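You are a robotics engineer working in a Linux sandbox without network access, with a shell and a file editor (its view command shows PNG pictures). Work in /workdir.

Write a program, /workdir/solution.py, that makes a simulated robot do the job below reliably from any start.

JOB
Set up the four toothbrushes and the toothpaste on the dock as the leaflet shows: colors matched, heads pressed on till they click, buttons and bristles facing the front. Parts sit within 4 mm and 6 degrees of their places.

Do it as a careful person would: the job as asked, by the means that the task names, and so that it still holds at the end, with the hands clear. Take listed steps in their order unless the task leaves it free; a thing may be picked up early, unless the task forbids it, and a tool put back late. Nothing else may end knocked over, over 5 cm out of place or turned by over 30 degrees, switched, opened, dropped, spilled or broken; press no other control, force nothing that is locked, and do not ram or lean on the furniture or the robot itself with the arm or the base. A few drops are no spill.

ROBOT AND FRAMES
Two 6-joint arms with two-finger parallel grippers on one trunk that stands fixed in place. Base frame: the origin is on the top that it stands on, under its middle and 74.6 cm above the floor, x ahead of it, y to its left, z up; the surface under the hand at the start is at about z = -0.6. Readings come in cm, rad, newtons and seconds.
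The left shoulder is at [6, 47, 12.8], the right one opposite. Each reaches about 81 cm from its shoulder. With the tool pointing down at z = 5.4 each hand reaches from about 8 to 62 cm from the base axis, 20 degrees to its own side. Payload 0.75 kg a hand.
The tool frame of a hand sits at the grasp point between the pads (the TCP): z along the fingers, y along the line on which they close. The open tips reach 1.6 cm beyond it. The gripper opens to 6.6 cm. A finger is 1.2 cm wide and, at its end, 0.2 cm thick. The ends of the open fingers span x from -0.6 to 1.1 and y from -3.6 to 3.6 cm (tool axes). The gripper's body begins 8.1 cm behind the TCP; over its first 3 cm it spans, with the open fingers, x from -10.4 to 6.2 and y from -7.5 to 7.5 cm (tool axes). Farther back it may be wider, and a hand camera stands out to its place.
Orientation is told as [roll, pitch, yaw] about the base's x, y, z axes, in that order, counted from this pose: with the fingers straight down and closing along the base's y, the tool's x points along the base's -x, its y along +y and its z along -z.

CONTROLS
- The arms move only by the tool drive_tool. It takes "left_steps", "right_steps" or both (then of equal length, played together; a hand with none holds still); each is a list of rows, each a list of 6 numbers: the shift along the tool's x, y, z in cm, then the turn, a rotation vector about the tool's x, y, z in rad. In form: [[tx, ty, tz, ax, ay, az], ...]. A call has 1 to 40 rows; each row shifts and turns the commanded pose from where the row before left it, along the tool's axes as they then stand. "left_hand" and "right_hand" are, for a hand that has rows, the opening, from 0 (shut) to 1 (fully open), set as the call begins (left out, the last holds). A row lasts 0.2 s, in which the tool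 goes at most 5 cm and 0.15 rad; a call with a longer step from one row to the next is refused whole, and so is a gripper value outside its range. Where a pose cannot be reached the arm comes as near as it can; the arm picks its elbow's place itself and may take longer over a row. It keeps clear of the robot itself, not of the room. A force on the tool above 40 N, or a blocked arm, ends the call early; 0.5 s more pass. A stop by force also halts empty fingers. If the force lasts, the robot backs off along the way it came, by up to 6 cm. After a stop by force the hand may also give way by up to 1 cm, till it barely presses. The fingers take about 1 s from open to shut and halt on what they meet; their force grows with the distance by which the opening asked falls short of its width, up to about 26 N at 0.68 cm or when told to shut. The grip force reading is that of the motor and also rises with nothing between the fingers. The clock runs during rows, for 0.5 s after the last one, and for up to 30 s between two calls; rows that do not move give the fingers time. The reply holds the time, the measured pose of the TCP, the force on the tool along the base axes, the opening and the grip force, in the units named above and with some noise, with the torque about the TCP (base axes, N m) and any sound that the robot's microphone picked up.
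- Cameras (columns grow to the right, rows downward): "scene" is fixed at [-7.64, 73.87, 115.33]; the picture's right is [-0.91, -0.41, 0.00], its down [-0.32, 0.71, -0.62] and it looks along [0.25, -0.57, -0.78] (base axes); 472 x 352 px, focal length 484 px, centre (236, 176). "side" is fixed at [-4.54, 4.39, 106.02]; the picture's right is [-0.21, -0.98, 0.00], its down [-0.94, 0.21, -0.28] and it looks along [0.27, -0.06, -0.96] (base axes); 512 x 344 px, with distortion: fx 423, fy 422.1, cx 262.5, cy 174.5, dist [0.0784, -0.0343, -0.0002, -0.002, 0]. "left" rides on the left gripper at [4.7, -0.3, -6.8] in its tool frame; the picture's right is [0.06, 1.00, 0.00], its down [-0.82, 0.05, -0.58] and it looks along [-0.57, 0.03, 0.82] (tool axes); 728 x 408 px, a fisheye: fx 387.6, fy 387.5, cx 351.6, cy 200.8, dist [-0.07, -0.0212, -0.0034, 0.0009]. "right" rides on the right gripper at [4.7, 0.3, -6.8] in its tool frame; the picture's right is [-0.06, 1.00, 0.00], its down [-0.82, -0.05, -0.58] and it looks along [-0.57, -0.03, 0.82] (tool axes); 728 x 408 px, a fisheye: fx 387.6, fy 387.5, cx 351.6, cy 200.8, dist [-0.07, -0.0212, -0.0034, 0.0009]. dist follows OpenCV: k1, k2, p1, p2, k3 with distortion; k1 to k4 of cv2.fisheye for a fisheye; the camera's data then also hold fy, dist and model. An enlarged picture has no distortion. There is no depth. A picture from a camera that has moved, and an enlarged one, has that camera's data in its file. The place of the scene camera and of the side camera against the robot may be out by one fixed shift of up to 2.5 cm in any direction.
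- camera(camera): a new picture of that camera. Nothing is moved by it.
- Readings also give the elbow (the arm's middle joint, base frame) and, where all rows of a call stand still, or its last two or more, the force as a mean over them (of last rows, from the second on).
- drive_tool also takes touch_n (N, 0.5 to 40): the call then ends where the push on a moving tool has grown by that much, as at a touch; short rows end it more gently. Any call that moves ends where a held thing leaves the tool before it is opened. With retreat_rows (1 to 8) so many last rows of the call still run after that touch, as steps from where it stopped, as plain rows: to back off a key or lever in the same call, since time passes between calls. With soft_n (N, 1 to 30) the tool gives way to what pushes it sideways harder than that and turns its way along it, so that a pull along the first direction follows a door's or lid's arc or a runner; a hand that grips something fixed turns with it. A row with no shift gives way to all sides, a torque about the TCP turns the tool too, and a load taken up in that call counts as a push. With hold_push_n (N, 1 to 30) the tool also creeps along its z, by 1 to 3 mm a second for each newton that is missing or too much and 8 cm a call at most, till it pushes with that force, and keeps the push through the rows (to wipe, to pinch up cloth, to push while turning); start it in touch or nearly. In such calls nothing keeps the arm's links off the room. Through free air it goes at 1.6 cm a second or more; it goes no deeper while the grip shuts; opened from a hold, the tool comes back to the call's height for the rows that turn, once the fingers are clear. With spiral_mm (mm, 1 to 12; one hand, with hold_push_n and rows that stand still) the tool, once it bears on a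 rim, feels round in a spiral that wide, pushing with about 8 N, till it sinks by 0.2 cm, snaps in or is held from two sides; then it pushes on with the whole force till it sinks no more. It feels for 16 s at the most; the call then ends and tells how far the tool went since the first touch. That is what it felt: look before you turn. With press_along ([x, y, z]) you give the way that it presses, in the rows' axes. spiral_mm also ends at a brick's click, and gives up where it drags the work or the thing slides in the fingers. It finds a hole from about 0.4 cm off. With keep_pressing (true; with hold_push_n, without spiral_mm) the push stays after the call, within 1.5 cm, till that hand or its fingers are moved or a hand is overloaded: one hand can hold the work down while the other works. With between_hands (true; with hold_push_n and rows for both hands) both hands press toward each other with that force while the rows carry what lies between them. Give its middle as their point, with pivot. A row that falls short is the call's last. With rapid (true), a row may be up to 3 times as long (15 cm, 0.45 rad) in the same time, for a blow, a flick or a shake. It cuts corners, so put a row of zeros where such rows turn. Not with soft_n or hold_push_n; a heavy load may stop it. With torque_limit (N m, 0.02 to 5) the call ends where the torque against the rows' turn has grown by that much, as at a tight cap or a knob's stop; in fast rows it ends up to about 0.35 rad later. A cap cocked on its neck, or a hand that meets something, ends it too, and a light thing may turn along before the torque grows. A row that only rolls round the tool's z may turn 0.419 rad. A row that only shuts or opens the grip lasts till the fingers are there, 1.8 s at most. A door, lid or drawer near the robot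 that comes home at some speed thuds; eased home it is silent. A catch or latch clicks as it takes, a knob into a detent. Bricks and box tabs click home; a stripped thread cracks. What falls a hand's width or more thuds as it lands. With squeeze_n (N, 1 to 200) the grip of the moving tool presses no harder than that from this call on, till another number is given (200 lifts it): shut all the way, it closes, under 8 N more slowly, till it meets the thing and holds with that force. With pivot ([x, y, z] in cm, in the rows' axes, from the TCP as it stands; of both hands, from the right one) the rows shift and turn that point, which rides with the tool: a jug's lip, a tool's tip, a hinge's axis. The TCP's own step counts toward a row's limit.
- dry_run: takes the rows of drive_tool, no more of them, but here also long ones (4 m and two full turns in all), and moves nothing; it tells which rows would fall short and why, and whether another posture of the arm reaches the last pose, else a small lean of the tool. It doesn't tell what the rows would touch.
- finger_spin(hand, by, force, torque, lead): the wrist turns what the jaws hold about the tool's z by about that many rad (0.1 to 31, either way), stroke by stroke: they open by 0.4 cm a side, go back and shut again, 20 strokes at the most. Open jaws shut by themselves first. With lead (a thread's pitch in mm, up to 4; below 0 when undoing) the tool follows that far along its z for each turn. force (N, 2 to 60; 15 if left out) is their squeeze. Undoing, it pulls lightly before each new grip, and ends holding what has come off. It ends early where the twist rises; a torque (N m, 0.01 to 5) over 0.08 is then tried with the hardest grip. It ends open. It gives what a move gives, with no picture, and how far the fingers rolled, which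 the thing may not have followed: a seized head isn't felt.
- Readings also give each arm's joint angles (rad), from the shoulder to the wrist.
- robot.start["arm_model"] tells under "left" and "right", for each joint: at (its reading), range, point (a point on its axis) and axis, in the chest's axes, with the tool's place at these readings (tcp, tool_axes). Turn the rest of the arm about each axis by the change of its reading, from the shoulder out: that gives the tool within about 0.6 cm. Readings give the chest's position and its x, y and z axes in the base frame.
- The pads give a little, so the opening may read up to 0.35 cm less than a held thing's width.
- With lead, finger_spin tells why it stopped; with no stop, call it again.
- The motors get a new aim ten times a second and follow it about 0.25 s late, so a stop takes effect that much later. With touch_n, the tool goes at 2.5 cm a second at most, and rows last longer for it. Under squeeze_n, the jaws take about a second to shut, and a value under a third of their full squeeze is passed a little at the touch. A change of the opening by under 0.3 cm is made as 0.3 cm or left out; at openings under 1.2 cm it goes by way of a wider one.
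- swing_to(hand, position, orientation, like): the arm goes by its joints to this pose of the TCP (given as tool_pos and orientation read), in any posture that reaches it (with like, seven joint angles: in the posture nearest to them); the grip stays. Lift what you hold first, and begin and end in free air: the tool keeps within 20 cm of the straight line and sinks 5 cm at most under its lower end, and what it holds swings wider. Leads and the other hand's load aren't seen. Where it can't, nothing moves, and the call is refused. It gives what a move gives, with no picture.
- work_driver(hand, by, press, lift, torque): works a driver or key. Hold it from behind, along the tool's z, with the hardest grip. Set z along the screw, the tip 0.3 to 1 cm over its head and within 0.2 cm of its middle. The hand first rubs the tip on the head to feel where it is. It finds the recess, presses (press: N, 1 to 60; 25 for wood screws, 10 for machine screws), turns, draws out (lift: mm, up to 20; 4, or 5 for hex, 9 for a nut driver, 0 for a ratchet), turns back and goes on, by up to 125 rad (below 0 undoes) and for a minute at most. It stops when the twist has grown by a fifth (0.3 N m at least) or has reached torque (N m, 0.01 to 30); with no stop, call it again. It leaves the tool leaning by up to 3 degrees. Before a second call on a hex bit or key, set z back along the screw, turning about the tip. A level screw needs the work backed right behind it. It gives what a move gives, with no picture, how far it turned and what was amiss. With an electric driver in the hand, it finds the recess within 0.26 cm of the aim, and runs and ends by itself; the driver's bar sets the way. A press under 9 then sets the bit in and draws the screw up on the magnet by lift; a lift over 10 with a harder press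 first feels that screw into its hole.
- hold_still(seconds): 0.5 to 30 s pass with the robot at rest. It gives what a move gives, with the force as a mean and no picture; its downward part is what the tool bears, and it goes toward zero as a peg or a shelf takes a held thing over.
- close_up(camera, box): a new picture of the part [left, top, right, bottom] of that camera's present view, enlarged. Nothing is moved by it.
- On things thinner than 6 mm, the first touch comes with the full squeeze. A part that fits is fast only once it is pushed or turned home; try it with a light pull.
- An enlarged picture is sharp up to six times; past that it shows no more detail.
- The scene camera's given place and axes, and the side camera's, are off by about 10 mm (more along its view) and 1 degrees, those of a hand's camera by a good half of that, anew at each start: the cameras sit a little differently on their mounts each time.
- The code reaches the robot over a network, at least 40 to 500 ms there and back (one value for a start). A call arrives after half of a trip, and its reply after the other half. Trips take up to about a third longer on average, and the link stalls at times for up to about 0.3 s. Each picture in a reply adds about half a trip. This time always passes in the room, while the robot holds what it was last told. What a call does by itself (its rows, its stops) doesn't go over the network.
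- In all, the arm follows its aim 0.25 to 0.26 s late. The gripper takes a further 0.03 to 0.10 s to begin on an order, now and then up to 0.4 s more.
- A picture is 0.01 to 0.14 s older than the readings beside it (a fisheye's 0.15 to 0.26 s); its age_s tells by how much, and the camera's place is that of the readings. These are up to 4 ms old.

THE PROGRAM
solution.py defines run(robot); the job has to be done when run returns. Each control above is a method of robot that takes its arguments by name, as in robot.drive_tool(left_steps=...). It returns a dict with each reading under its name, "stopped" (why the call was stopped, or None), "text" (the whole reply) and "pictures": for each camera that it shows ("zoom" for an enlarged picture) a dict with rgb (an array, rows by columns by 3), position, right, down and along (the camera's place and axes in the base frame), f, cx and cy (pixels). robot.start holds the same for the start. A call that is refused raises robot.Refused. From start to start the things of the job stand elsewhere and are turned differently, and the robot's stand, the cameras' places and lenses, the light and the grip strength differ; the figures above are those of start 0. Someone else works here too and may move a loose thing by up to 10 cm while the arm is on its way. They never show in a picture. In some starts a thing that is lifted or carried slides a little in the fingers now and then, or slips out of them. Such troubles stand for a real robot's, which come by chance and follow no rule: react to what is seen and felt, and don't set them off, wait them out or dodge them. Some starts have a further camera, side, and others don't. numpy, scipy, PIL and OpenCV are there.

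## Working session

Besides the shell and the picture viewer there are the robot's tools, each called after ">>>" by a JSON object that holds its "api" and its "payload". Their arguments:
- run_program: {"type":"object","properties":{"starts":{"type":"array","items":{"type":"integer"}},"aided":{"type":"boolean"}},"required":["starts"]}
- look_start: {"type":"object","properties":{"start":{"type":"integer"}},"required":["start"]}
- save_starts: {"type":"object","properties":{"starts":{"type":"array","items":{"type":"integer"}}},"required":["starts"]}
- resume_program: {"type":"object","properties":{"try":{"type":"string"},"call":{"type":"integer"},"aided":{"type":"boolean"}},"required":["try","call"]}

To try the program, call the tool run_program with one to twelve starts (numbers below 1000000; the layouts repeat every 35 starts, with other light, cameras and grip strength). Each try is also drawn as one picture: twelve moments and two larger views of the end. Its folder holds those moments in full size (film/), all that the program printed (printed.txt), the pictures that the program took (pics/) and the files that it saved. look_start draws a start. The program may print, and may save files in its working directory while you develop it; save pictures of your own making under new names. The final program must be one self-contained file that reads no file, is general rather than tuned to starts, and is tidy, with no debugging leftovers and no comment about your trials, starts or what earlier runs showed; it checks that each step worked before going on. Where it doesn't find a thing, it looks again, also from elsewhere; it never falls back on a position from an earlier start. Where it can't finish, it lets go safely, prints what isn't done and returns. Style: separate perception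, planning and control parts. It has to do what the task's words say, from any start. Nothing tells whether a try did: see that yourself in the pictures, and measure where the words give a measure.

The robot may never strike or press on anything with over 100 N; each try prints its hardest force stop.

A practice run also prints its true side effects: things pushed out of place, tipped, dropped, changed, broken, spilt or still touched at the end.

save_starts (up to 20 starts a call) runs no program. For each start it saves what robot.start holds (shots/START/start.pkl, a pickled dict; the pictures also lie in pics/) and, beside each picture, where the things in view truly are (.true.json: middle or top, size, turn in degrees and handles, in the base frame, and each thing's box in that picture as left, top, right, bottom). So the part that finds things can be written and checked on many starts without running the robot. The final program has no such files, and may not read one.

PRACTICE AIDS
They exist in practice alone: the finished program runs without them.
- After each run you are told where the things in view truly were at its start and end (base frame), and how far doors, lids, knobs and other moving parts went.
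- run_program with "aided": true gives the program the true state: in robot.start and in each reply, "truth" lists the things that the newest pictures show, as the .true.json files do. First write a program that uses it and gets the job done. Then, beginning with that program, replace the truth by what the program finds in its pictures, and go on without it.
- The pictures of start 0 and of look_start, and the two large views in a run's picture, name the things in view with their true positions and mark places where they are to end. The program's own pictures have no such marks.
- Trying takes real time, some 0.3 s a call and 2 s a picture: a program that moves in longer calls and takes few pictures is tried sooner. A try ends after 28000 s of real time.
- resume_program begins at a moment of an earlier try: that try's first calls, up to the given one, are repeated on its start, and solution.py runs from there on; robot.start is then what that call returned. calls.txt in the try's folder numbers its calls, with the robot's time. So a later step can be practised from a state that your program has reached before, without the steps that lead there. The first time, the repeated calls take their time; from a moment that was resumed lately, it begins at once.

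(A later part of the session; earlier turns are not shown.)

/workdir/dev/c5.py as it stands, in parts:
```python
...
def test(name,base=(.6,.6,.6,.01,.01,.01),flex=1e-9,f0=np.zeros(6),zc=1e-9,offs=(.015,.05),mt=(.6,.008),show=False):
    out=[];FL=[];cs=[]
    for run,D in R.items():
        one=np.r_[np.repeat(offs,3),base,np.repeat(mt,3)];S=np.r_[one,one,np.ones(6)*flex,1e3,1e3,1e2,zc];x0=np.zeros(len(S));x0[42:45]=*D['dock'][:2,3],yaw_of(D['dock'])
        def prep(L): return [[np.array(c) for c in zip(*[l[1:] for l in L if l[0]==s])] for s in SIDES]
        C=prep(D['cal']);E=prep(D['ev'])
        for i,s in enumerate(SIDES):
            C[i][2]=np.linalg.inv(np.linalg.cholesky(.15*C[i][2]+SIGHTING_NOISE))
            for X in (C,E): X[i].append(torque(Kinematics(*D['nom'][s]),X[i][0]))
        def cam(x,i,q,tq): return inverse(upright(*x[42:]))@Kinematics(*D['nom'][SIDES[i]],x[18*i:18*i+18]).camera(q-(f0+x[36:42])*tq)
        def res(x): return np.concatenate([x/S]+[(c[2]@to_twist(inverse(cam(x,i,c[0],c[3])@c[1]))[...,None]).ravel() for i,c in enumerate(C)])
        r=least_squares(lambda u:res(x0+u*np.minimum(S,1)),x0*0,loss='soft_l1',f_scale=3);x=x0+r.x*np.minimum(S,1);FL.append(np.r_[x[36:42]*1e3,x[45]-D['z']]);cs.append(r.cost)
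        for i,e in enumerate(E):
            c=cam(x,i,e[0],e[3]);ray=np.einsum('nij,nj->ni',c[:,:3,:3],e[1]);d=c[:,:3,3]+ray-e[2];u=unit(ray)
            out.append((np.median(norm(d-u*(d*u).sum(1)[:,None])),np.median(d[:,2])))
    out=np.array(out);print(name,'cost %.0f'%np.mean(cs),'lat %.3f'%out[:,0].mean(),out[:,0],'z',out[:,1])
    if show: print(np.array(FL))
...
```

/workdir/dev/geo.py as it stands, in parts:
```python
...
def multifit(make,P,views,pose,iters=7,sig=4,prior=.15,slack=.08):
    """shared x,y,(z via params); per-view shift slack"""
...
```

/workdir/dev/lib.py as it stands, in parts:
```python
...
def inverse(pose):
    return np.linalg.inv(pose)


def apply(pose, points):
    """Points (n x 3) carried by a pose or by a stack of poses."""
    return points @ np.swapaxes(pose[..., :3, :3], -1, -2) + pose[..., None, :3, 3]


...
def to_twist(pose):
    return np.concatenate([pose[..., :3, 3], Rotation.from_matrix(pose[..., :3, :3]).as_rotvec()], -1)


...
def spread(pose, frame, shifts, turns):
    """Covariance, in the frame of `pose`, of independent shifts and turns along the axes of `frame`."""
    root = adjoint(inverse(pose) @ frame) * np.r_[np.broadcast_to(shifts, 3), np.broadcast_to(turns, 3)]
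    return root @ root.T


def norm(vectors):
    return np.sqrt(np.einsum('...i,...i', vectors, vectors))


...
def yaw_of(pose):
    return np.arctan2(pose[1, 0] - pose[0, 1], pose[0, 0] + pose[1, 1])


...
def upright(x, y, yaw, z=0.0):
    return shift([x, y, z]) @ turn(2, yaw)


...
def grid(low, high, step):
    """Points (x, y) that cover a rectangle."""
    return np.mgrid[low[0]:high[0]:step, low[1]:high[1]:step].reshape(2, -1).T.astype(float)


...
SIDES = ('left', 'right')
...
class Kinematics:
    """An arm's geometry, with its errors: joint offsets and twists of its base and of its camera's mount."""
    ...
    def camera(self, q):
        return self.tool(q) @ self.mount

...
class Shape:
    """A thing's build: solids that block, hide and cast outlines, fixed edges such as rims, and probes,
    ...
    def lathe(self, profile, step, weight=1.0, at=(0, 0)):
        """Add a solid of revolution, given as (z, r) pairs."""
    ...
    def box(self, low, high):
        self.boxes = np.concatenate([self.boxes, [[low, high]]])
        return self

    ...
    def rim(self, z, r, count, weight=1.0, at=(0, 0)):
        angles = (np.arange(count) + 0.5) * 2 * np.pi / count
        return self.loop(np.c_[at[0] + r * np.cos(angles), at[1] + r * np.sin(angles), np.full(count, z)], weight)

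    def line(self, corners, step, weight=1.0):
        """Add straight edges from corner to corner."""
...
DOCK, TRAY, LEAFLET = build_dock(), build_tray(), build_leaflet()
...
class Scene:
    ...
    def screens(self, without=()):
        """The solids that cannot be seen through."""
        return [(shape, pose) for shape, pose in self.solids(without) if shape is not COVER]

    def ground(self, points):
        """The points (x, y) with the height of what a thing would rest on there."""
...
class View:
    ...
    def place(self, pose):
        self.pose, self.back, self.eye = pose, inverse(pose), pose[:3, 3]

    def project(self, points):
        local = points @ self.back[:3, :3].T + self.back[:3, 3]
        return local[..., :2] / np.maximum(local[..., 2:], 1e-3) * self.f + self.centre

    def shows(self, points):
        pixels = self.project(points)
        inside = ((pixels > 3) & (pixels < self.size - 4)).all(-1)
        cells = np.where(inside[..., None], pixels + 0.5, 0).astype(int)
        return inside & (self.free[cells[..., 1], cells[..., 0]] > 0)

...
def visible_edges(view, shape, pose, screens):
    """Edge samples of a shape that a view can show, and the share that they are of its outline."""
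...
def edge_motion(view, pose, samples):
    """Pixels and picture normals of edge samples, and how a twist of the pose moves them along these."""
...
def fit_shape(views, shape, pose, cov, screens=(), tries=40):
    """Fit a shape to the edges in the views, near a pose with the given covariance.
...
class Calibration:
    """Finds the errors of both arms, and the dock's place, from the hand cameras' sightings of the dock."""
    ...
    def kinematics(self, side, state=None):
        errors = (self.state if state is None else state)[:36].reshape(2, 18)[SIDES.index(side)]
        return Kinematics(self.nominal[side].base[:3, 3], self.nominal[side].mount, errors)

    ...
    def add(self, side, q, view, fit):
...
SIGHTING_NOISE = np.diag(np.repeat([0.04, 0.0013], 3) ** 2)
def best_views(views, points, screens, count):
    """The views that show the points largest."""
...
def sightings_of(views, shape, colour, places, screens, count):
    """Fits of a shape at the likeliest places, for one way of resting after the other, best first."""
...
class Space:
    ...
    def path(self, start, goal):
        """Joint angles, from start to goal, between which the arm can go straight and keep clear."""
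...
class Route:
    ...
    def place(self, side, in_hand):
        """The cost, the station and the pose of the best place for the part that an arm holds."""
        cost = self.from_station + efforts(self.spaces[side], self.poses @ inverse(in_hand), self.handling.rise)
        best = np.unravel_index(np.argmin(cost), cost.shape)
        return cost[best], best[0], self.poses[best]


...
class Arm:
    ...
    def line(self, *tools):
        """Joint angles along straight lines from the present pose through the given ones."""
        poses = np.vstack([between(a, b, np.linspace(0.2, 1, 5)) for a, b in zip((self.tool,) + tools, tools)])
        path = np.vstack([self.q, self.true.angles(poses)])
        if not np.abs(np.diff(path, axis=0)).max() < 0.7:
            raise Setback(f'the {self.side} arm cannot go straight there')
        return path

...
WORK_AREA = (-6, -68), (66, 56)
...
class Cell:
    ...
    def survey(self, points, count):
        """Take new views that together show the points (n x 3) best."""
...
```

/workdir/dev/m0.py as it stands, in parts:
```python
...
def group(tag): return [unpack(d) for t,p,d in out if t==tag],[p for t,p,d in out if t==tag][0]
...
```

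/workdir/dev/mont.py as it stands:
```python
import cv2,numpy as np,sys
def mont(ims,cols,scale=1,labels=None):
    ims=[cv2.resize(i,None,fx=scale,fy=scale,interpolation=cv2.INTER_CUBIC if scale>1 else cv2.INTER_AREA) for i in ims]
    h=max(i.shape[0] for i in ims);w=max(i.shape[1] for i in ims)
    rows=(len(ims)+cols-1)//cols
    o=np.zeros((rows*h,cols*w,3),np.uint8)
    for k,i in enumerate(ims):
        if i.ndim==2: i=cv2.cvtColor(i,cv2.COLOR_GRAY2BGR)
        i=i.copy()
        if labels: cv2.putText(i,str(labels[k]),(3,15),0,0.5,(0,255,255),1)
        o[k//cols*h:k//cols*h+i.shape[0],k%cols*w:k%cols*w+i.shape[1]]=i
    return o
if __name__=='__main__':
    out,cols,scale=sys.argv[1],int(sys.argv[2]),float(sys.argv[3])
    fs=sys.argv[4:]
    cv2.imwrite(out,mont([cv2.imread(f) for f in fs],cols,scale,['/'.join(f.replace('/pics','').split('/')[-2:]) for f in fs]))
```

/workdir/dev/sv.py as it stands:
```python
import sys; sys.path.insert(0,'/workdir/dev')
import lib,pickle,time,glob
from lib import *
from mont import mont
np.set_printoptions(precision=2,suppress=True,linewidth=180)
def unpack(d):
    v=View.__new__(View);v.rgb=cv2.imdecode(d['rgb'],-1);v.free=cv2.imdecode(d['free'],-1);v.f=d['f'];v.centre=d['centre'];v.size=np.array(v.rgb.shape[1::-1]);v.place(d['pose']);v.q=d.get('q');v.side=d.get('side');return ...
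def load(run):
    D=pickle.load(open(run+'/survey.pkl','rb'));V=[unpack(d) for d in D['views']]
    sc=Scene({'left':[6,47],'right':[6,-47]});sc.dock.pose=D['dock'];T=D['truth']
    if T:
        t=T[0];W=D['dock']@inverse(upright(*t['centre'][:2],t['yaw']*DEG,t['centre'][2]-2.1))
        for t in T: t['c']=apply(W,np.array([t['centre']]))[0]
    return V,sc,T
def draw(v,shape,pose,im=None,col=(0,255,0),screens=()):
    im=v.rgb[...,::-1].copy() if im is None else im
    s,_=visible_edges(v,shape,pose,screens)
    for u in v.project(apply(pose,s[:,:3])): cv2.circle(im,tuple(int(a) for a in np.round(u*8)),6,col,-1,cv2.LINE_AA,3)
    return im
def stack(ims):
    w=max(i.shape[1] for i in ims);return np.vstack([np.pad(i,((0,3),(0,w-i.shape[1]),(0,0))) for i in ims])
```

```bash
cd /workdir/dev && cat > t.py <<'E'
from sv import *
def fingertips(opening):
    shape = Shape('fingertips')
    edge = np.array([[1.592, 0.959, -1.282], [0.767, 0.221, 1.718], [0.767, 0.042, 1.718], [-0.137, -0.019, 1.551], [-1.265, 0.308, -1.449]])
    for side in (1, -1):
        shape.line((edge + [0, opening / 2, 0]) * [1, side, 1], 0.1)
    return shape
for run in (5,6,7,8,12,20):
    run='/workdir/runs/019_start%d'%run
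    V,sc,T=load(run);D=pickle.load(open(run+'/survey.pkl','rb'))
    nom={s:Kinematics(*D['nominal'][s]) for s in SIDES}
    cal=Calibration(nom)
    for v in V[:20]:
        f=fit_shape([v],DOCK,sc.dock.pose,spread(sc.dock.pose,sc.dock.pose,.15,.006));cal.add(v.side,v.q,v,f)
    for s in SIDES:
        K=cal.kinematics(s);W=[v for v in V[:20] if v.side==s]
        for v in W: v.place(K.mount);v.free[:]=1
        f=fit_shape(W,fingertips(6.6),np.eye(4),spread(np.eye(4),np.eye(4),.15,.01),tries=12)
        print(run[-7:],s,'%.2f'%f.score,(to_twist(f.pose)*[1,1,1,57,57,57]),np.sqrt(np.diag(f.cov))*[1,1,1,57,57,57],norm(cal.root)[12:18]*[1,1,1,57,57,57])
E
python3 t.py
```

```text
_start5 left 0.96 [ 0.01 -0.01  0.03  0.1   0.7  -0.2 ] [0.01 0.01 0.02 0.34 0.28 0.21] [0.05 0.03 0.04 0.04 0.27 0.38]
_start5 right 0.96 [ 0.05 -0.12 -0.07 -0.07  0.66 -0.33] [0.01 0.01 0.02 0.33 0.27 0.21] [0.05 0.03 0.04 0.04 0.27 0.38]
_start6 left 0.93 [ 0.    0.01 -0.16  0.15  1.    0.63] [0.01 0.01 0.02 0.33 0.26 0.2 ] [0.05 0.04 0.07 0.05 0.27 0.38]
_start6 right 0.93 [ 0.06 -0.07 -0.08 -0.05  0.83 -0.3 ] [0.01 0.01 0.02 0.34 0.28 0.2 ] [0.05 0.04 0.07 0.05 0.27 0.38]
_start7 left 0.88 [ 0.07 -0.09 -0.15  0.18  1.24  0.33] [0.01 0.01 0.02 0.32 0.26 0.17] [0.05 0.04 0.06 0.05 0.26 0.37]
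_start7 right 0.89 [ 0.15  0.05 -0.26  0.01  1.11 -0.33] [0.01 0.01 0.02 0.32 0.25 0.18] [0.05 0.04 0.06 0.05 0.26 0.37]
_start8 left 0.94 [-0.03 -0.01  0.06  0.    0.07  0.31] [0.01 0.02 0.02 0.35 0.3  0.26] [0.05 0.04 0.05 0.04 0.28 0.39]
_start8 right 0.88 [ 0.01  0.    0.06  0.02  0.92 -0.76] [0.01 0.01 0.02 0.32 0.26 0.19] [0.05 0.04 0.05 0.04 0.28 0.39]
start12 left 0.95 [-0.09 -0.02  0.08 -0.1   0.09  0.5 ] [0.01 0.02 0.03 0.37 0.33 0.28] [0.06 0.04 0.06 0.05 0.27 0.37]
start12 right 0.96 [ 0.02  0.1  -0.1   0.04  0.1  -0.43] [0.01 0.02 0.03 0.36 0.31 0.26] [0.06 0.04 0.06 0.05 0.27 0.37]
start20 left 0.96 [ 0.02 -0.01 -0.04  0.17  0.56 -0.02] [0.01 0.01 0.02 0.35 0.3  0.23] [0.05 0.04 0.05 0.04 0.27 0.38]
start20 right 0.94 [ 0.18  0.05 -0.27  0.01 -0.16 -0.21] [0.01 0.02 0.03 0.37 0.34 0.28] [0.05 0.04 0.05 0.04 0.27 0.38]
```

```bash
cd /workdir/dev && cat c4.py; cat > c6.py <<'E'
from sv import *
import os
def fingertips(opening):
    shape = Shape('fingertips')
    edge = np.array([[1.592, 0.959, -1.282], [0.767, 0.221, 1.718], [0.767, 0.042, 1.718], [-0.137, -0.019, 1.551], [-1.265, 0.308, -1.449]])
    for side in (1, -1):
        shape.line((edge + [0, opening / 2, 0]) * [1, side, 1], 0.1)
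    return shape
def zoom(v,shape,pose):
    s,_=visible_edges(v,shape,pose,());px,n,m=edge_motion(v,pose,s)
    d=px-v.centre
    return np.linalg.lstsq(m,np.c_[(d*n).sum(1),(d*n).sum(1)*(d*d).sum(1)/v.f**2,n*v.f],rcond=None)[0]
if not os.path.exists('c6.pkl'):
  R={}
  for run in (5,6,7,8,12,20):
    r='/workdir/runs/019_start%d'%run
    V,sc,T=load(r);D=pickle.load(open(r+'/survey.pkl','rb'));o=dict(nom=D['nominal'],dock=sc.dock.pose,cal=[],fing={},z=T[0]['centre'][2]-2.1+.6)
    for v in V[:20]:
        f=fit_shape([v],DOCK,sc.dock.pose,spread(sc.dock.pose,sc.dock.pose,.15,.006));o['cal'].append((v.side,v.q,v.back@f.pose,f.cov,zoom(v,DOCK,f.pose)))
    for s in SIDES:
        W=[v for v in V[:20] if v.side==s]
        for v in W: v.place(D['nominal'][s][1]);v.free[:]=1
        f=fit_shape(W,fingertips(6.6),np.eye(4),spread(np.eye(4),v.pose,.5,.01),tries=100);print(f.score)
        o['fing'][s]=(v.back@f.pose,f.cov,zoom(v,fingertips(6.6),f.pose))
    R[run]=o
  pickle.dump(R,open('c6.pkl','wb'))
R=pickle.load(open('c6.pkl','rb'))
def test(name,lens,fing,scale=1e-9,base=(.6,.6,.6,.01,.01,.01),zc=1e-9):
    print(name)
    for run,D in R.items():
        one=np.r_[np.repeat((.015,.05),3),base,np.repeat((.6,.008),3)];S=np.r_[one,one,lens,lens,1e3,1e3,1e2,zc];x0=np.zeros(len(S));x0[44:47]=*D['dock'][:2,3],yaw_of(D['dock'])
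        C=[[np.array(c) for c in zip(*[l[1:] for l in D['cal'] if l[0]==s])] for s in SIDES]
        for c in C: c[2]=np.linalg.inv(np.linalg.cholesky(.15*c[2]+SIGHTING_NOISE))
        def res(x):
            o=[x/S]
            for i,s in enumerate(SIDES):
                K=Kinematics(*D['nom'][s],x[18*i:18*i+18]);c=C[i];L=x[36+4*i:40+4*i]
                o.append((c[2]@(to_twist(inverse(c[1])@inverse(K.camera(c[0]))@upright(*x[44:]))+c[3]@L)[...,None]).ravel())
                p,cov,z=D['fing'][s];o.append(fing*np.linalg.inv(np.linalg.cholesky(cov+np.diag(np.repeat([.02,.01],3)**2)))@(to_twist(inverse(p)@inverse(K.mount))+z@L))
            return np.concatenate(o)
        k=np.minimum(S,1);r=least_squares(lambda u:res(x0+u*k),x0*0,loss='soft_l1',f_scale=3);x=x0+r.x*k;sd=np.sqrt(np.diag(np.linalg.inv(r.jac.T@r.jac)))*k
        print('  ',run,'cost %.0f'%r.cost,x[36:44]*100,sd[36:40]*100,'%.2f'%(x[47]-D['z']))
e=1e-9
test('plain',[e]*4,0);test('fing',[e]*4,1);test('f',[.02,e,e,e],0);test('f+fing',[.02,e,e,e],1);test('all',[.02,.02,.02,.02],1)
test('f+fing tight',[.02,e,e,e],1,base=(.01,.01,.01,2e-4,2e-4,2e-4),zc=.6)
E
python3 c6.py
```

```text
from sv import *
R={}
for run in sorted(glob.glob('/workdir/runs/019_*/survey.pkl')):
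    run=run[:-11];V,sc,T=load(run);D=pickle.load(open(run+'/survey.pkl','rb'));cal=[];ev=[]
    for v in V:
        if v.f<450:
            f=fit_shape([v],DOCK,sc.dock.pose,spread(sc.dock.pose,sc.dock.pose,.2,.006))
            if f.score>.7 and f.shown>.5: cal.append((v.side,v.q,v.back@f.pose,f.cov))
        else:
            for t in T:
                sh={'toothbrush handle':HANDLE,'marker ring':RING,'toothpaste dispenser':PASTE,'head cover':COVER}.get(t['name'])
                if sh and not t['tilt'] and v.shows(t['c']) and norm(t['c']-v.eye)<45:
                    p=shift(t['c'])@up(-sh.height/2);f=fit_shape([v],sh,p,spread(p,p,.35,1e-3))
                    if f.score>.68 and f.shown>.6: ev.append((v.side,v.q,(v.back@f.pose@up(sh.height/2))[:3,3],apply(inverse(sc.dock.pose),t['c'][None])[0]))
    R[run]=dict(cal=cal,ev=ev,nom=D['nominal'],dock=sc.dock.pose,z=T[0]['centre'][2]-1.5);print(run,len(cal),len(ev))
pickle.dump(R,open('c4.pkl','wb'))
0.9584002565491297
0.9596820824939103
0.9252902773383166
0.9263543040874294
0.8798059047450063
0.8953971863919411
0.9393463686543853
0.8787969940390782
0.9486790809499577
0.9562146240061092
0.9637177998768063
0.9387304422977286
plain
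   5 cost 15 [ 0.  0.  0.  0.  0. -0.  0.  0.] [0. 0. 0. 0.] -0.30
   6 cost 28 [ 0. -0. -0. -0.  0.  0. -0.  0.] [0. 0. 0. 0.] -0.40
   7 cost 32 [ 0. -0. -0.  0.  0.  0.  0.  0.] [0. 0. 0. 0.] -0.50
   8 cost 22 [-0.  0.  0.  0. -0.  0.  0.  0.] [0. 0. 0. 0.] -0.30
   12 cost 47 [-0.  0. -0.  0.  0. -0.  0. -0.] [0. 0. 0. 0.] 0.30
   20 cost 59 [ 0. -0.  0.  0. -0. -0. -0.  0.] [0. 0. 0. 0.] -0.40
fing
   5 cost 22 [ 0.  0.  0.  0. -0.  0.  0.  0.] [0. 0. 0. 0.] -0.30
   6 cost 36 [-0. -0. -0. -0. -0. -0.  0.  0.] [0. 0. 0. 0.] -0.40
   7 cost 54 [-0. -0.  0.  0. -0. -0. -0.  0.] [0. 0. 0. 0.] -0.50
   8 cost 25 [0. 0. 0. 0. 0. 0. 0. 0.] [0. 0. 0. 0.] -0.30
   12 cost 54 [ 0.  0. -0.  0. -0. -0. -0. -0.] [0. 0. 0. 0.] 0.30
   20 cost 68 [-0. -0.  0.  0. -0.  0. -0.  0.] [0. 0. 0. 0.] -0.40
f
   5 cost 15 [ 0.15  0.    0.    0.    0.11 -0.   -0.    0.  ] [0.39 0.   0.   0.  ] -0.30
   6 cost 28 [ 0.15  0.   -0.    0.    0.36 -0.   -0.    0.  ] [0.44 0.   0.   0.  ] -0.40
   7 cost 30 [ 0.48  0.   -0.    0.    0.39  0.    0.    0.  ] [0.41 0.   0.   0.  ] -0.50
   8 cost 22 [-0.15 -0.    0.    0.   -0.15  0.    0.    0.  ] [0.37 0.   0.   0.  ] -0.30
   12 cost 46 [-0.56  0.   -0.   -0.    0.17 -0.    0.   -0.  ] [0.43 0.   0.   0.  ] 0.30
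   20 cost 59 [ 0.1   0.    0.   -0.   -0.24 -0.   -0.    0.  ] [0.39 0.   0.   0.  ] -0.40
f+fing
   5 cost 22 [ 0.06  0.    0.    0.   -0.23 -0.    0.    0.  ] [0.18 0.   0.   0.  ] -0.30
   6 cost 35 [-0.07 -0.   -0.   -0.   -0.27 -0.    0.   -0.  ] [0.23 0.   0.   0.  ] -0.40
   7 cost 46 [-0.29 -0.    0.   -0.   -0.75 -0.   -0.   -0.  ] [0.2 0.  0.  0. ] -0.50
   8 cost 24 [ 0.14  0.    0.    0.   -0.02  0.    0.    0.  ] [0.2 0.  0.  0. ] -0.30
   12 cost 53 [ 0.32  0.   -0.    0.   -0.13 -0.   -0.   -0.  ] [0.21 0.   0.   0.  ] 0.30
   20 cost 62 [-0.11 -0.    0.   -0.   -1.14 -0.   -0.   -0.  ] [0.19 0.   0.   0.  ] -0.40
all
   5 cost 20 [ 0.08 -0.1   0.19  0.13 -0.21 -0.56  0.28  0.22] [0.18 0.77 0.27 0.34] -0.30
   6 cost 33 [-0.14 -0.53 -0.08 -0.05 -0.24 -0.87  0.16  0.32] [0.25 0.91 0.21 0.42] -0.40
   7 cost 43 [-0.27 -0.88  0.03  0.18 -0.85 -1.17  0.02  0.22] [0.23 0.81 0.23 0.32] -0.50
   8 cost 23 [ 0.21 -0.06  0.06  0.22  0.15 -0.18  0.01  0.44] [0.22 0.39 0.17 0.28] -0.30
   12 cost 51 [ 0.32  0.61 -0.1  -0.05 -0.21 -0.21 -0.14 -0.24] [0.24 0.64 0.19 0.37] 0.30
   20 cost 59 [-0.17 -0.05  0.23 -0.13 -1.31 -0.71 -0.39 -0.13] [0.2  0.36 0.17 0.3 ] -0.40
f+fing tight
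   5 cost 64 [ 0.23  0.    0.    0.   -0.02  0.   -0.    0.  ] [0.18 0.   0.   0.  ] -0.09
   6 cost 79 [ 0.46  0.   -0.    0.   -0.28 -0.   -0.    0.  ] [0.21 0.   0.   0.  ] -0.40
   7 cost 74 [-0.68 -0.   -0.   -0.   -0.79 -0.   -0.   -0.  ] [0.17 0.   0.   0.  ] -0.16
   8 cost 50 [ 0.21  0.    0.    0.    0.03  0.   -0.    0.  ] [0.19 0.   0.   0.  ] -0.09
   12 cost 78 [ 0.2  -0.   -0.   -0.   -0.64 -0.   -0.   -0.  ] [0.2 0.  0.  0. ] 0.10
   20 cost 80 [ 0.11  0.    0.    0.   -0.6  -0.   -0.   -0.  ] [0.18 0.   0.   0.  ] -0.20
```

```bash
cd /workdir/dev && cat > t.py <<'E'
from sv import *
ims=[]
for run in (5,6,7,8,12,20):
    V,sc,T=load('/workdir/runs/019_start%d'%run)
    t=time.time();P=sc.ground(grid(*WORK_AREA,1))
    L=next(sightings_of(V[:20],LEAFLET,'white',P,sc.screens(),2))[0];sc.leaflet.pose=L.pose
    F=next(sightings_of(V[:20],TRAY,'wood',P,sc.screens(),2));sc.tray.pose=F[0].pose if F else None
    print(run,'leaf %.2f %.2f'%(L.score,L.shown),L.pose[:3,3],'tray',[(round(f.score,2),round(f.shown,2)) for f in F],'%.0fs'%(time.time()-t))
    F=next(sightings_of(V[20:],TRAY,'wood',P,sc.screens(),2));sc.tray.pose=F[0].pose
    for s in SIDES:
        o=[]
        for pose,pts in ((sc.dock.pose,DOCK.probes[:,:2]),(sc.dock.pose,DOCK.probes[:,2:]),(sc.tray.pose,TRAY.probes[:,:2])):
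            c=[]
            for v in V:
                if v.side==s:
                    p=apply(pose,pts.reshape(-1,3));u=v.project(p[v.shows(p)]).astype(int);c+=list(v.rgb[u[:,1],u[:,0]])
            if c: l=np.log(np.array(c)+8.);o+=[np.median(c,0),np.median(l[:,::2]-l[:,1:2],0)]
        print('   ',s,*o)
    pickle.dump((sc.leaflet.pose,sc.tray.pose),open('/workdir/runs/019_start%d/fix.pkl'%run,'wb'))
    v=best_views(V[20:],sc.tray.corners,[],1)[0];u=v.project(sc.tray.middle).astype(int);u=np.clip(u-250,0,228);ims.append(v.rgb[u[1]:u[1]+500,u[0]:u[0]+500,::-1])
cv2.imwrite('/workdir/view/a.png',mont(ims,3))
E
python3 t.py
```

```text
5 leaf 0.95 0.71 [51.24 -0.04 -0.03] tray [(np.float64(0.68), np.float64(1.0)), (np.float64(0.67), np.float64(1.0)), (np.float64(0.15), np.float64(1.0)), (np.float64(0.14), np.float64(1.0))] 6s
    left [227. 215. 217.] [0.05 0.01] [ 97. 106. 125.] [-0.08  0.16] [215. 190. 166.] [ 0.12 -0.13]
    right [204.5 190.  189. ] [0.07 0.  ] [ 91.  97. 113.] [-0.06  0.14] [191.  163.5 140.5] [ 0.14 -0.15]
6 leaf 0.80 0.99 [49.24  7.25 -0.14] tray [(np.float64(0.64), np.float64(1.0)), (np.float64(0.27), np.float64(1.0)), (np.float64(0.17), np.float64(0.79)), (np.float64(0.1), np.float64(0.93))] 6s
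    left [201. 202. 208.] [-0.    0.03] [ 94. 111. 124.] [-0.16  0.1 ] [168. 156. 134.] [ 0.08 -0.15]
    right [217.5 207.  209. ] [0.05 0.01] [ 92. 104. 116.] [-0.11  0.09] [189.5 164.  134. ] [ 0.14 -0.2 ]
7 leaf 0.85 0.74 [51.8   0.52 -0.1 ] tray [(np.float64(0.66), np.float64(1.0)), (np.float64(0.63), np.float64(1.0)), (np.float64(0.26), np.float64(0.9)), (np.float64(0.2), np.float64(0.92))] 5s
    left [194. 186. 193.] [0.04 0.03] [ 68.   85.5 113. ] [-0.2   0.25] [192.  168.  141.5] [ 0.14 -0.18]
    right [194. 180. 182.] [0.07 0.01] [ 64.  78. 102.] [-0.18  0.23] [185. 152. 120.] [ 0.18 -0.22]
8 leaf 0.87 1.00 [32.04 25.54 -0.03] tray [(np.float64(0.73), np.float64(0.61)), (np.float64(0.63), np.float64(0.63)), (np.float64(0.14), np.float64(0.92)), (np.float64(0.12), np.float64(0.82))] 5s
    left [228. 218. 210.] [ 0.05 -0.04] [ 96. 110. 140.] [-0.12  0.22] [224.5 203.  169. ] [ 0.1  -0.16]
    right [254. 248. 237.] [ 0.03 -0.04] [102. 114. 148.] [-0.1   0.24] [252. 224. 183.] [ 0.11 -0.19]
12 leaf 0.74 0.78 [46.06  7.03 -0.21] tray [(np.float64(0.61), np.float64(0.95)), (np.float64(0.43), np.float64(0.81)), (np.float64(0.2), np.float64(0.93)), (np.float64(0.13), np.float64(0.93))] 5s
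    left [197.5 210.  193. ] [-0.06 -0.08] [ 71. 104. 112.] [-0.34  0.06] [189. 182. 135.] [ 0.05 -0.28]
    right [211. 223. 209.] [-0.05 -0.06] [ 78. 113. 124.] [-0.34  0.09] [199. 187. 140.] [ 0.06 -0.27]
20 leaf 0.80 0.75 [55.68 14.88 -0.05] tray [(np.float64(0.62), np.float64(1.0)), (np.float64(0.24), np.float64(1.0)), (np.float64(0.19), np.float64(1.0)), (np.float64(0.12), np.float64(0.9))] 5s
    left [172. 166. 159.] [ 0.03 -0.04] [ 70.  84. 101.] [-0.16  0.17] [168. 150. 123.] [ 0.11 -0.19]
    right [179.  179.  176.5] [ 0.   -0.02] [ 69.  87. 108.] [-0.2  0.2] [168. 155. 129.] [ 0.08 -0.18]
```

View /workdir/view/a.png

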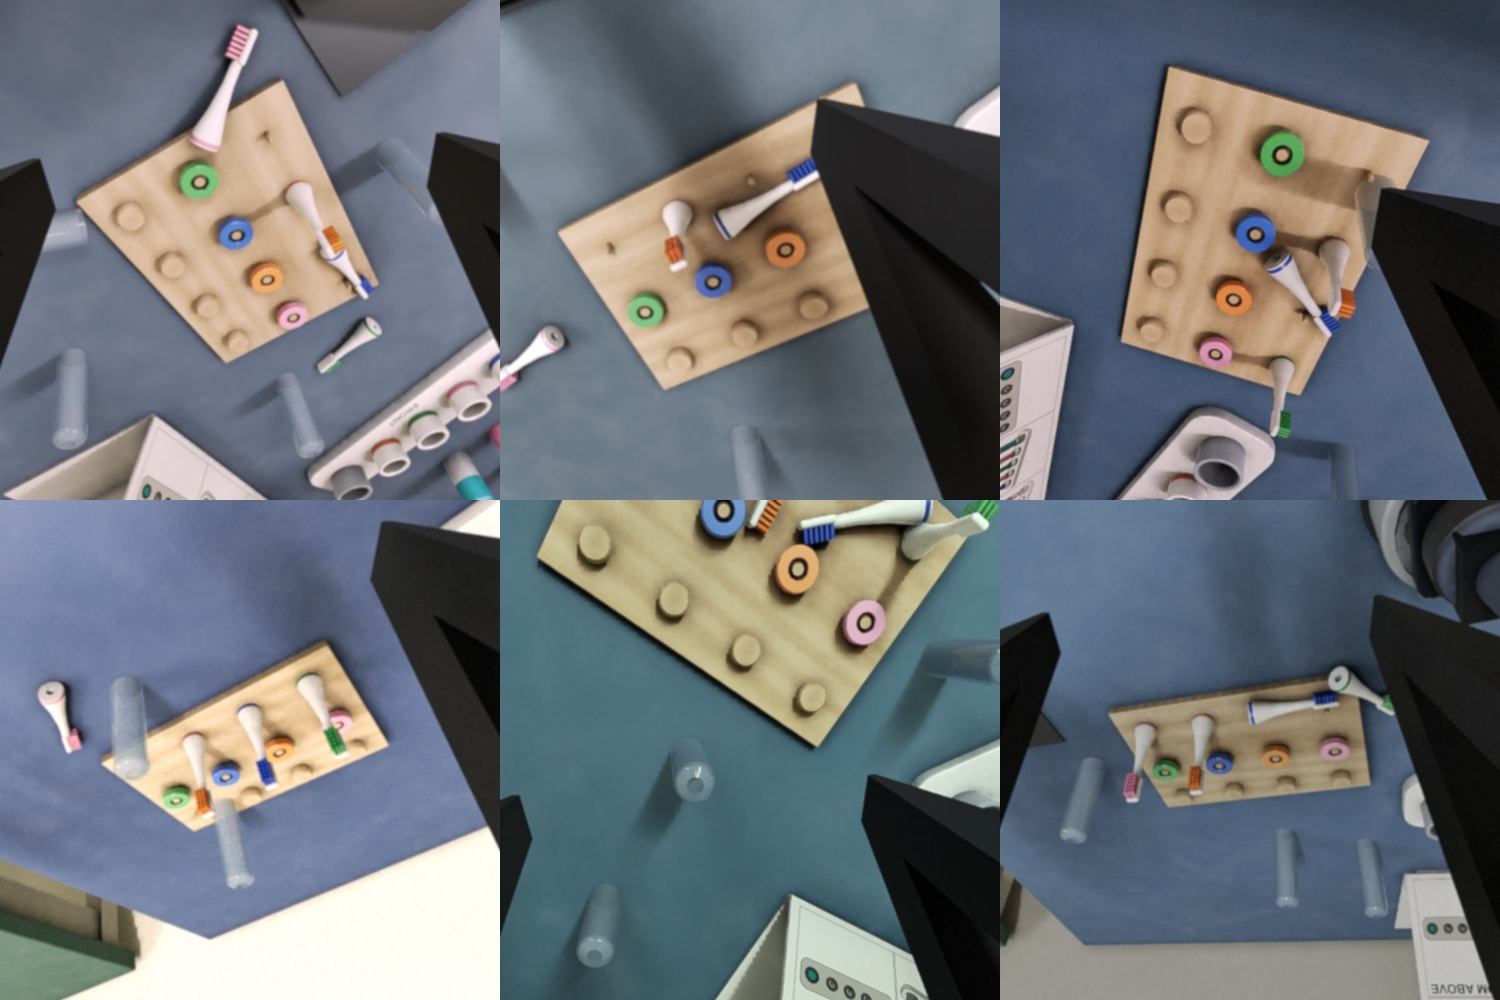

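```bash
cd /workdir/dev && cat m0.py m1.py; sed -n '/def multifit/,$p' geo.py
```

```text
from geo import *
from sv import unpack
out,W,dockpose=pickle.load(open('/workdir/runs/018_start15/multi.pkl','rb'))
def group(tag): return [unpack(d) for t,p,d in out if t==tag],[p for t,p,d in out if t==tag][0]
def joint(tag,shape):
    V,p=group(tag);f=fit_shape(V,shape,p,spread(p,p,.2,[.004,.004,1e-4]));return V,f.pose
if __name__=='__main__':
    V,p=joint('head',HEAD);print(p[:3,3])
    ang=lambda v,p:(lambda e:(np.arctan2(e[0],-e[1])/DEG,np.arctan2(e[2],norm(e[:2]))/DEG,norm(e)))(apply(inverse(p),v.eye[None])[0])
    V.sort(key=lambda v:ang(v,p)[0])
    cv2.imwrite('../view/a.png',mont([v.rgb[...,::-1] for v in V],7,.3,['%d %d %d'%ang(v,p@up(6.5)) for v in V]))
from m0 import *
ims=[]
V,p=joint('head',HEAD)
Z=[0,.53,1.4,2.25,3.1,4.07,5.4]
def mk(P):
    s=Shape('h').lathe([(z,P['r%d'%i]) for i,z in enumerate(Z)],.1).rim(0.1,P['rb'],40).rim(P['zb'],P['rb'],40).box([-.6,-.85,5.5],[.6,.4,7.6]);return s
P,ps=multifit(mk,dict(**{'r%d'%i:float(HEAD.radius(z)) for i,z in enumerate(Z)},rb=1,zb=.42),V,p)
ims+=[draw(V[i],mk(P),ps[i]) for i in (0,1)]
V,p=joint('ring',RING)
def mk(P):
    return Shape('r').lathe([(0,P['r']),(P['z1'],P['r'])],.21).lathe([(P['z1'],P['r']),(P['z2'],P['r2'])],9).rim(0,P['r'],60).rim(P['z1'],P['r'],60).rim(P['z2'],P['r2'],60).rim(P['z2'],P['ri'],40)
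P,ps=multifit(mk,dict(r=1.3,z1=.6,z2=.7,r2=1.2,ri=.63),V,p)
ims+=[draw(V[i],mk(P),ps[i]) for i in (0,1)]
V,p=joint('top',HANDLE)
def mk(P):
    s=Shape('h').lathe([(2.9,P['r0']),(8.5,P['r1']),(10.3,P['r2']),(12.17,P['r3'])],.3).lathe([(12.17,P['rc']),(P['zc'],P['rc'])],.2).lathe([(P['zc'],P['rs']),(14.7,P['rs'])],.193)
    return s.rim(12.17,P['r3'],50).rim(P['zc'],P['rc'],30).rim(12.17,P['rc']+.02,30)
P,ps=multifit(mk,dict(r0=1.47,r1=1.45,r2=1.39,r3=1.3,rc=.55,zc=12.78,rs=.233),V,p)
ims+=[draw(V[i],mk(P),ps[i]) for i in (0,)]
V,p=joint('cover',COVER)
def mk(P):
    return Shape('c').lathe([(0,P['r0']),(P['z1'],P['r1'])],.303).rim(0,P['r0'],40).rim(P['z1'],P['r1'],40).rim(P['z2'],P['r2'],20)
P,ps=multifit(mk,dict(r0=1.28,r1=1.27,z1=7.9,z2=8.4,r2=.49),V,p)
ims+=[draw(V[i],mk(P),ps[i]) for i in (0,)]
cv2.imwrite('../view/a.png',mont(ims,3,.7))
def multifit(make,P,views,pose,iters=7,sig=4,prior=.15,slack=.08):
    """shared x,y,(z via params); per-view shift slack"""
    names=list(P);x=np.r_[[P[n] for n in names],0,0,0.];n=len(names);sl=np.array([to_twist(inverse(pose)@fit_shape([v],make(P),pose,spread(pose,pose,.12,1e-5)).pose)[:3] for v in views])
    for it in range(iters):
        sh=make(dict(zip(names,x)));shs=[make(dict(zip(names,x+1e-5*np.eye(len(x))[i]))) for i in range(n)]
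        H=np.eye(len(x))/prior**2;g=np.zeros(len(x));back=[];rs=[]
        for v,s in zip(views,sl):
            p=pose@shift(x[n:]+s);eye=apply(inverse(p),v.eye[None])[0];e=sh.edges(eye)
            ok=(e[:,6]>0)&~sh.hides(eye,e[:,:3],-0.015)&v.shows(apply(p,e[:,:3]))
            px,nn,J=edge_motion(v,p,e[ok]);J=J[:,:3];off,st=v.edges_across(px,nn,int(3*sig+3))
            w=st*np.exp(-.5*(off/sig)**2);k=w.argmax(1);r=off[np.arange(len(k)),k];w=w.max(1);rs.append((np.sqrt((w*r*r).sum()/w.sum()),w.mean()));w=w*.3
            G=np.c_[np.stack([((q.edges(eye)[ok,:3]-e[ok,:3])/1e-5*J).sum(1) for q in shs],1),J]
            A=np.linalg.inv(J.T*w@J+np.eye(3)/slack**2);B=J.T*w@G;b=J.T@(w*r)-s/slack**2
            H+=G.T*w@G-B.T@A@B;g+=G.T@(w*r)-B.T@A@b;back.append((A,B,b))
        d=np.linalg.solve(H,g);x+=d
        for i,(A,B,b) in enumerate(back): sl[i]+=A@(b-B@d)
        sig=max(1,sig*.75)
    print('rms,w',np.mean(rs,0),'slack',sl.std(0),'pos',(pose@shift(x[n:]))[:3,3]);print(' '.join('%s=%.3f(%.3f)'%t for t in zip(names,x,np.sqrt(np.diag(np.linalg.inv(H))))))
    return dict(zip(names,x)),[pose@shift(x[n:]+s) for s in sl]
```

```bash
cd /workdir/dev && cat > t.py <<'E'
from m0 import *
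V,p=group('tray')
def mk(P):
    s=Shape('t').box([-P['w'],-P['a'],0],[P['w'],P['b'],P['t']])
    C=((P['w'],P['b']),(-P['w'],P['b']),(-P['w'],-P['a']),(P['w'],-P['a']),(P['w'],P['b']))
    s.line([(x,y,P['t']) for x,y in C],.503).line([(x,y,0) for x,y in C],.503)
    for x in (-8.25,-2.75,2.75,8.25):
        s.lathe([(P['t'],P['r']),(P['h'],P['r'])],.33,at=(x,P['y'])).rim(P['h'],P['r'],24,1,(x,P['y'])).rim(P['t']+.02,P['r'],24,1,(x,P['y']))
        s.lathe([(P['t'],P['rp']),(P['hp'],P['rp'])],.23,at=(x,P['yp'])).rim(P['hp'],P['rp'],10,1,(x,P['yp']))
        s.rim(P['hc'],P['rc'],14,1,(x,0))
    return s
P=dict(w=11,a=8,b=8,t=.8,r=.95,h=1.6,y=5.5,rp=.22,hp=1.7,yp=-5.5,hc=1.9,rc=.4)
p=fit_shape(V,TRAY,p,spread(p,p,.3,[.004,.004,.02])).pose
P,ps=multifit(mk,P,V,p,iters=10,sig=5)
cv2.imwrite('../view/a.png',mont([draw(V[i],mk(P),ps[i]) for i in range(6)],3,.9))
E
python3 t.py
```

```text
rms,w [0.49 0.6 ] slack [0.05 0.07 0.03] pos [ 34.19 -21.36  -0.08]
w=10.983(0.008) a=7.953(0.009) b=7.992(0.009) t=0.742(0.013) r=0.972(0.004) h=1.226(0.016) y=5.500(0.009) rp=0.391(0.012) hp=1.745(0.023) yp=-5.357(0.021) hc=1.975(0.014) rc=0.313(0.004)
```

View /workdir/view/a.png

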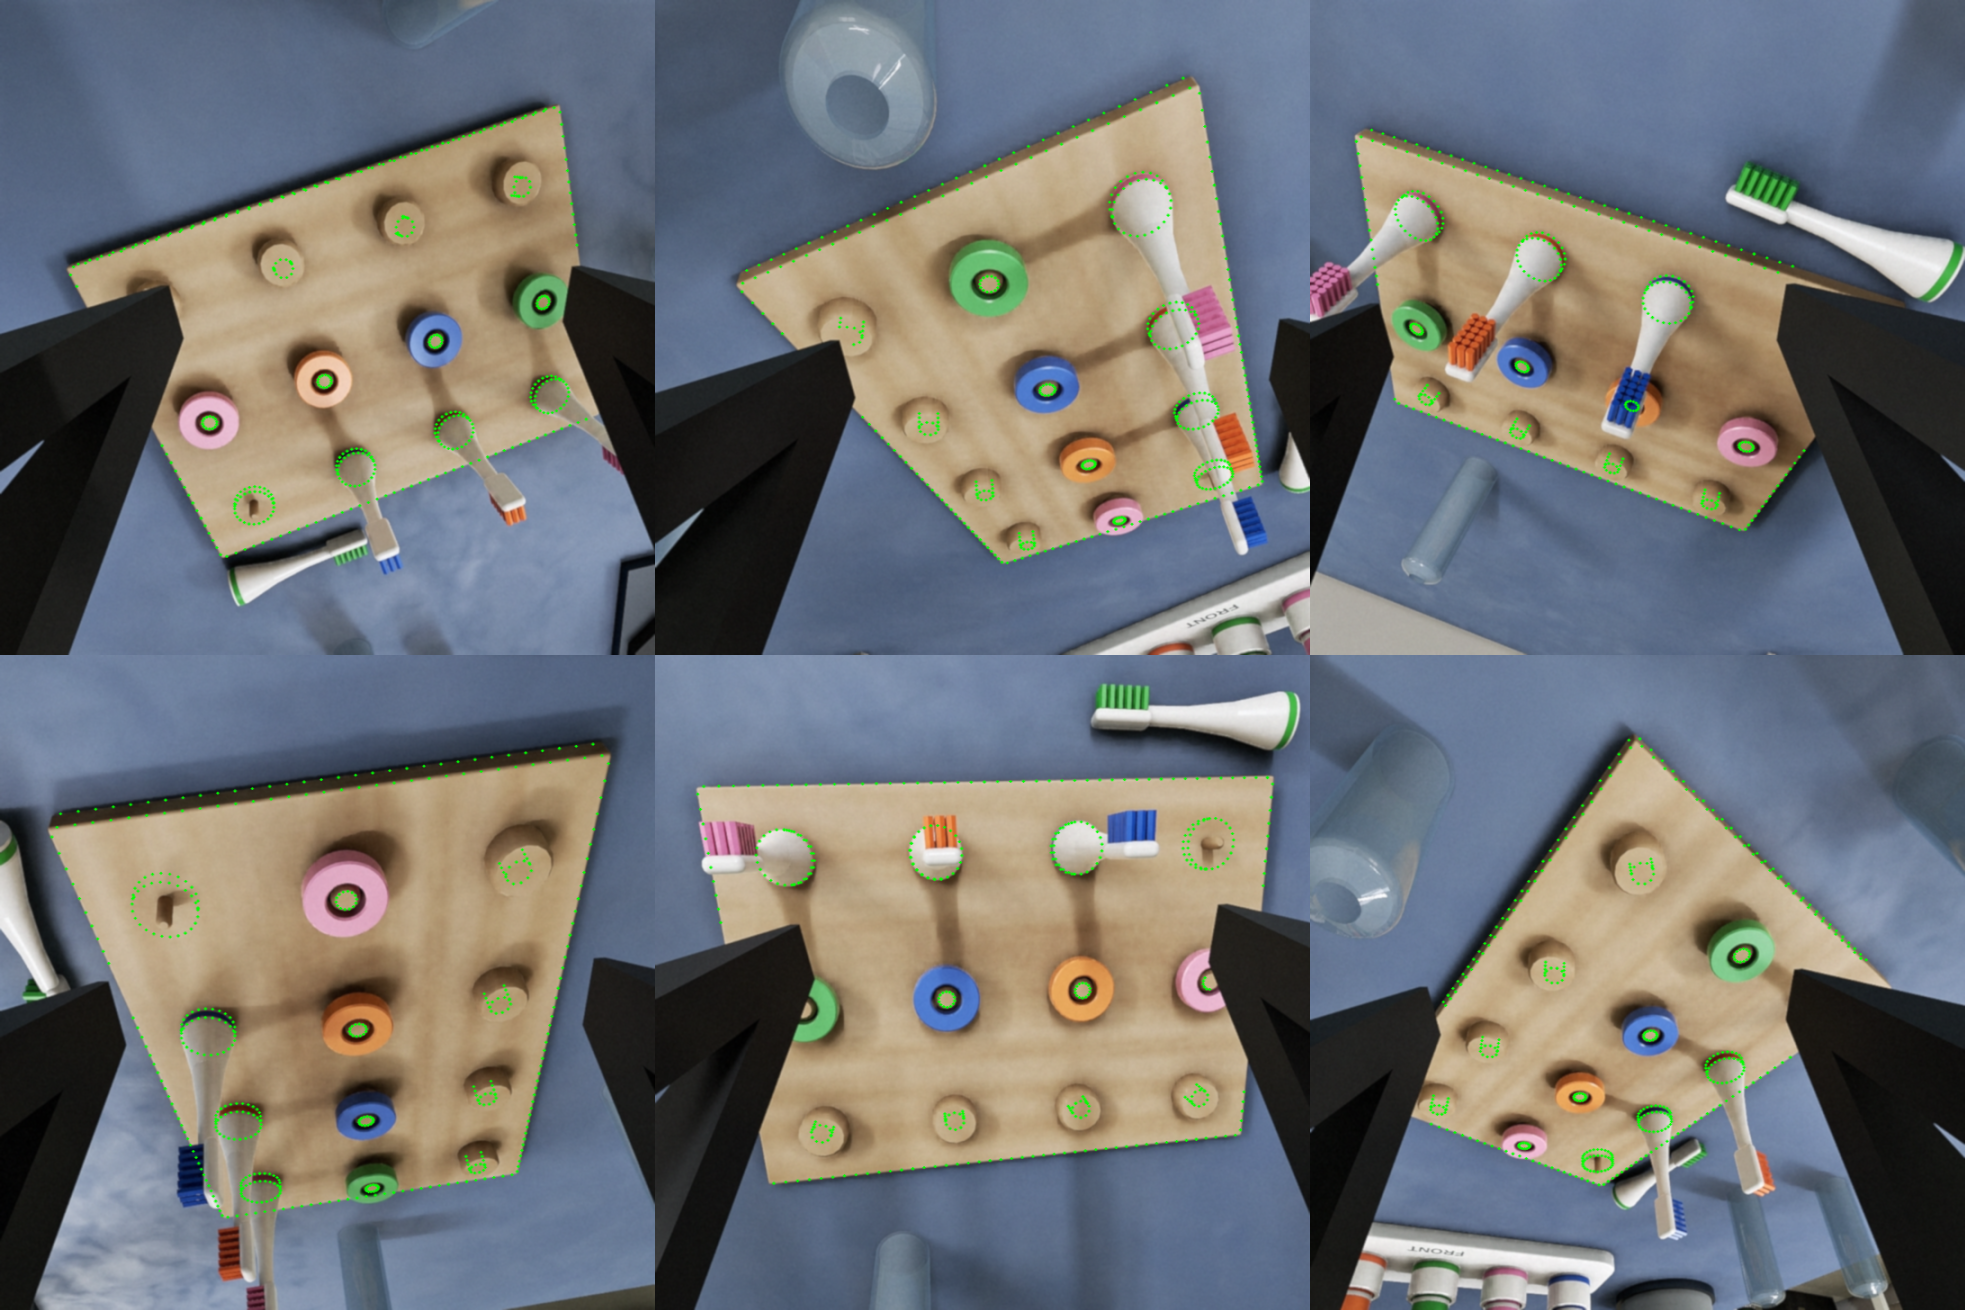

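```bash
cd /workdir/dev && sed -i "s/^V,p=group('tray')/V,p=group('tray');p=p@turn(2,np.pi)/; s/        s.lathe(\[(P\['t'\],P\['rp'\])/        if x>8: s.lathe([(P['t'],P['rp'])/; s/for i in range(6)\],3,.9/for i in (0,3,4)],3,.9/; s/rp=.22,hp=1.7/rp=.2,hp=2/" t.py && python3 t.py
```

```text
rms,w [0.53 0.67] slack [0.05 0.06 0.02] pos [ 34.19 -21.36  -0.1 ]
w=10.985(0.007) a=7.996(0.009) b=7.962(0.009) t=0.736(0.013) r=0.901(0.003) h=1.763(0.015) y=5.436(0.008) rp=0.160(0.014) hp=2.263(0.062) yp=-5.482(0.018) hc=1.986(0.014) rc=0.313(0.004)
```

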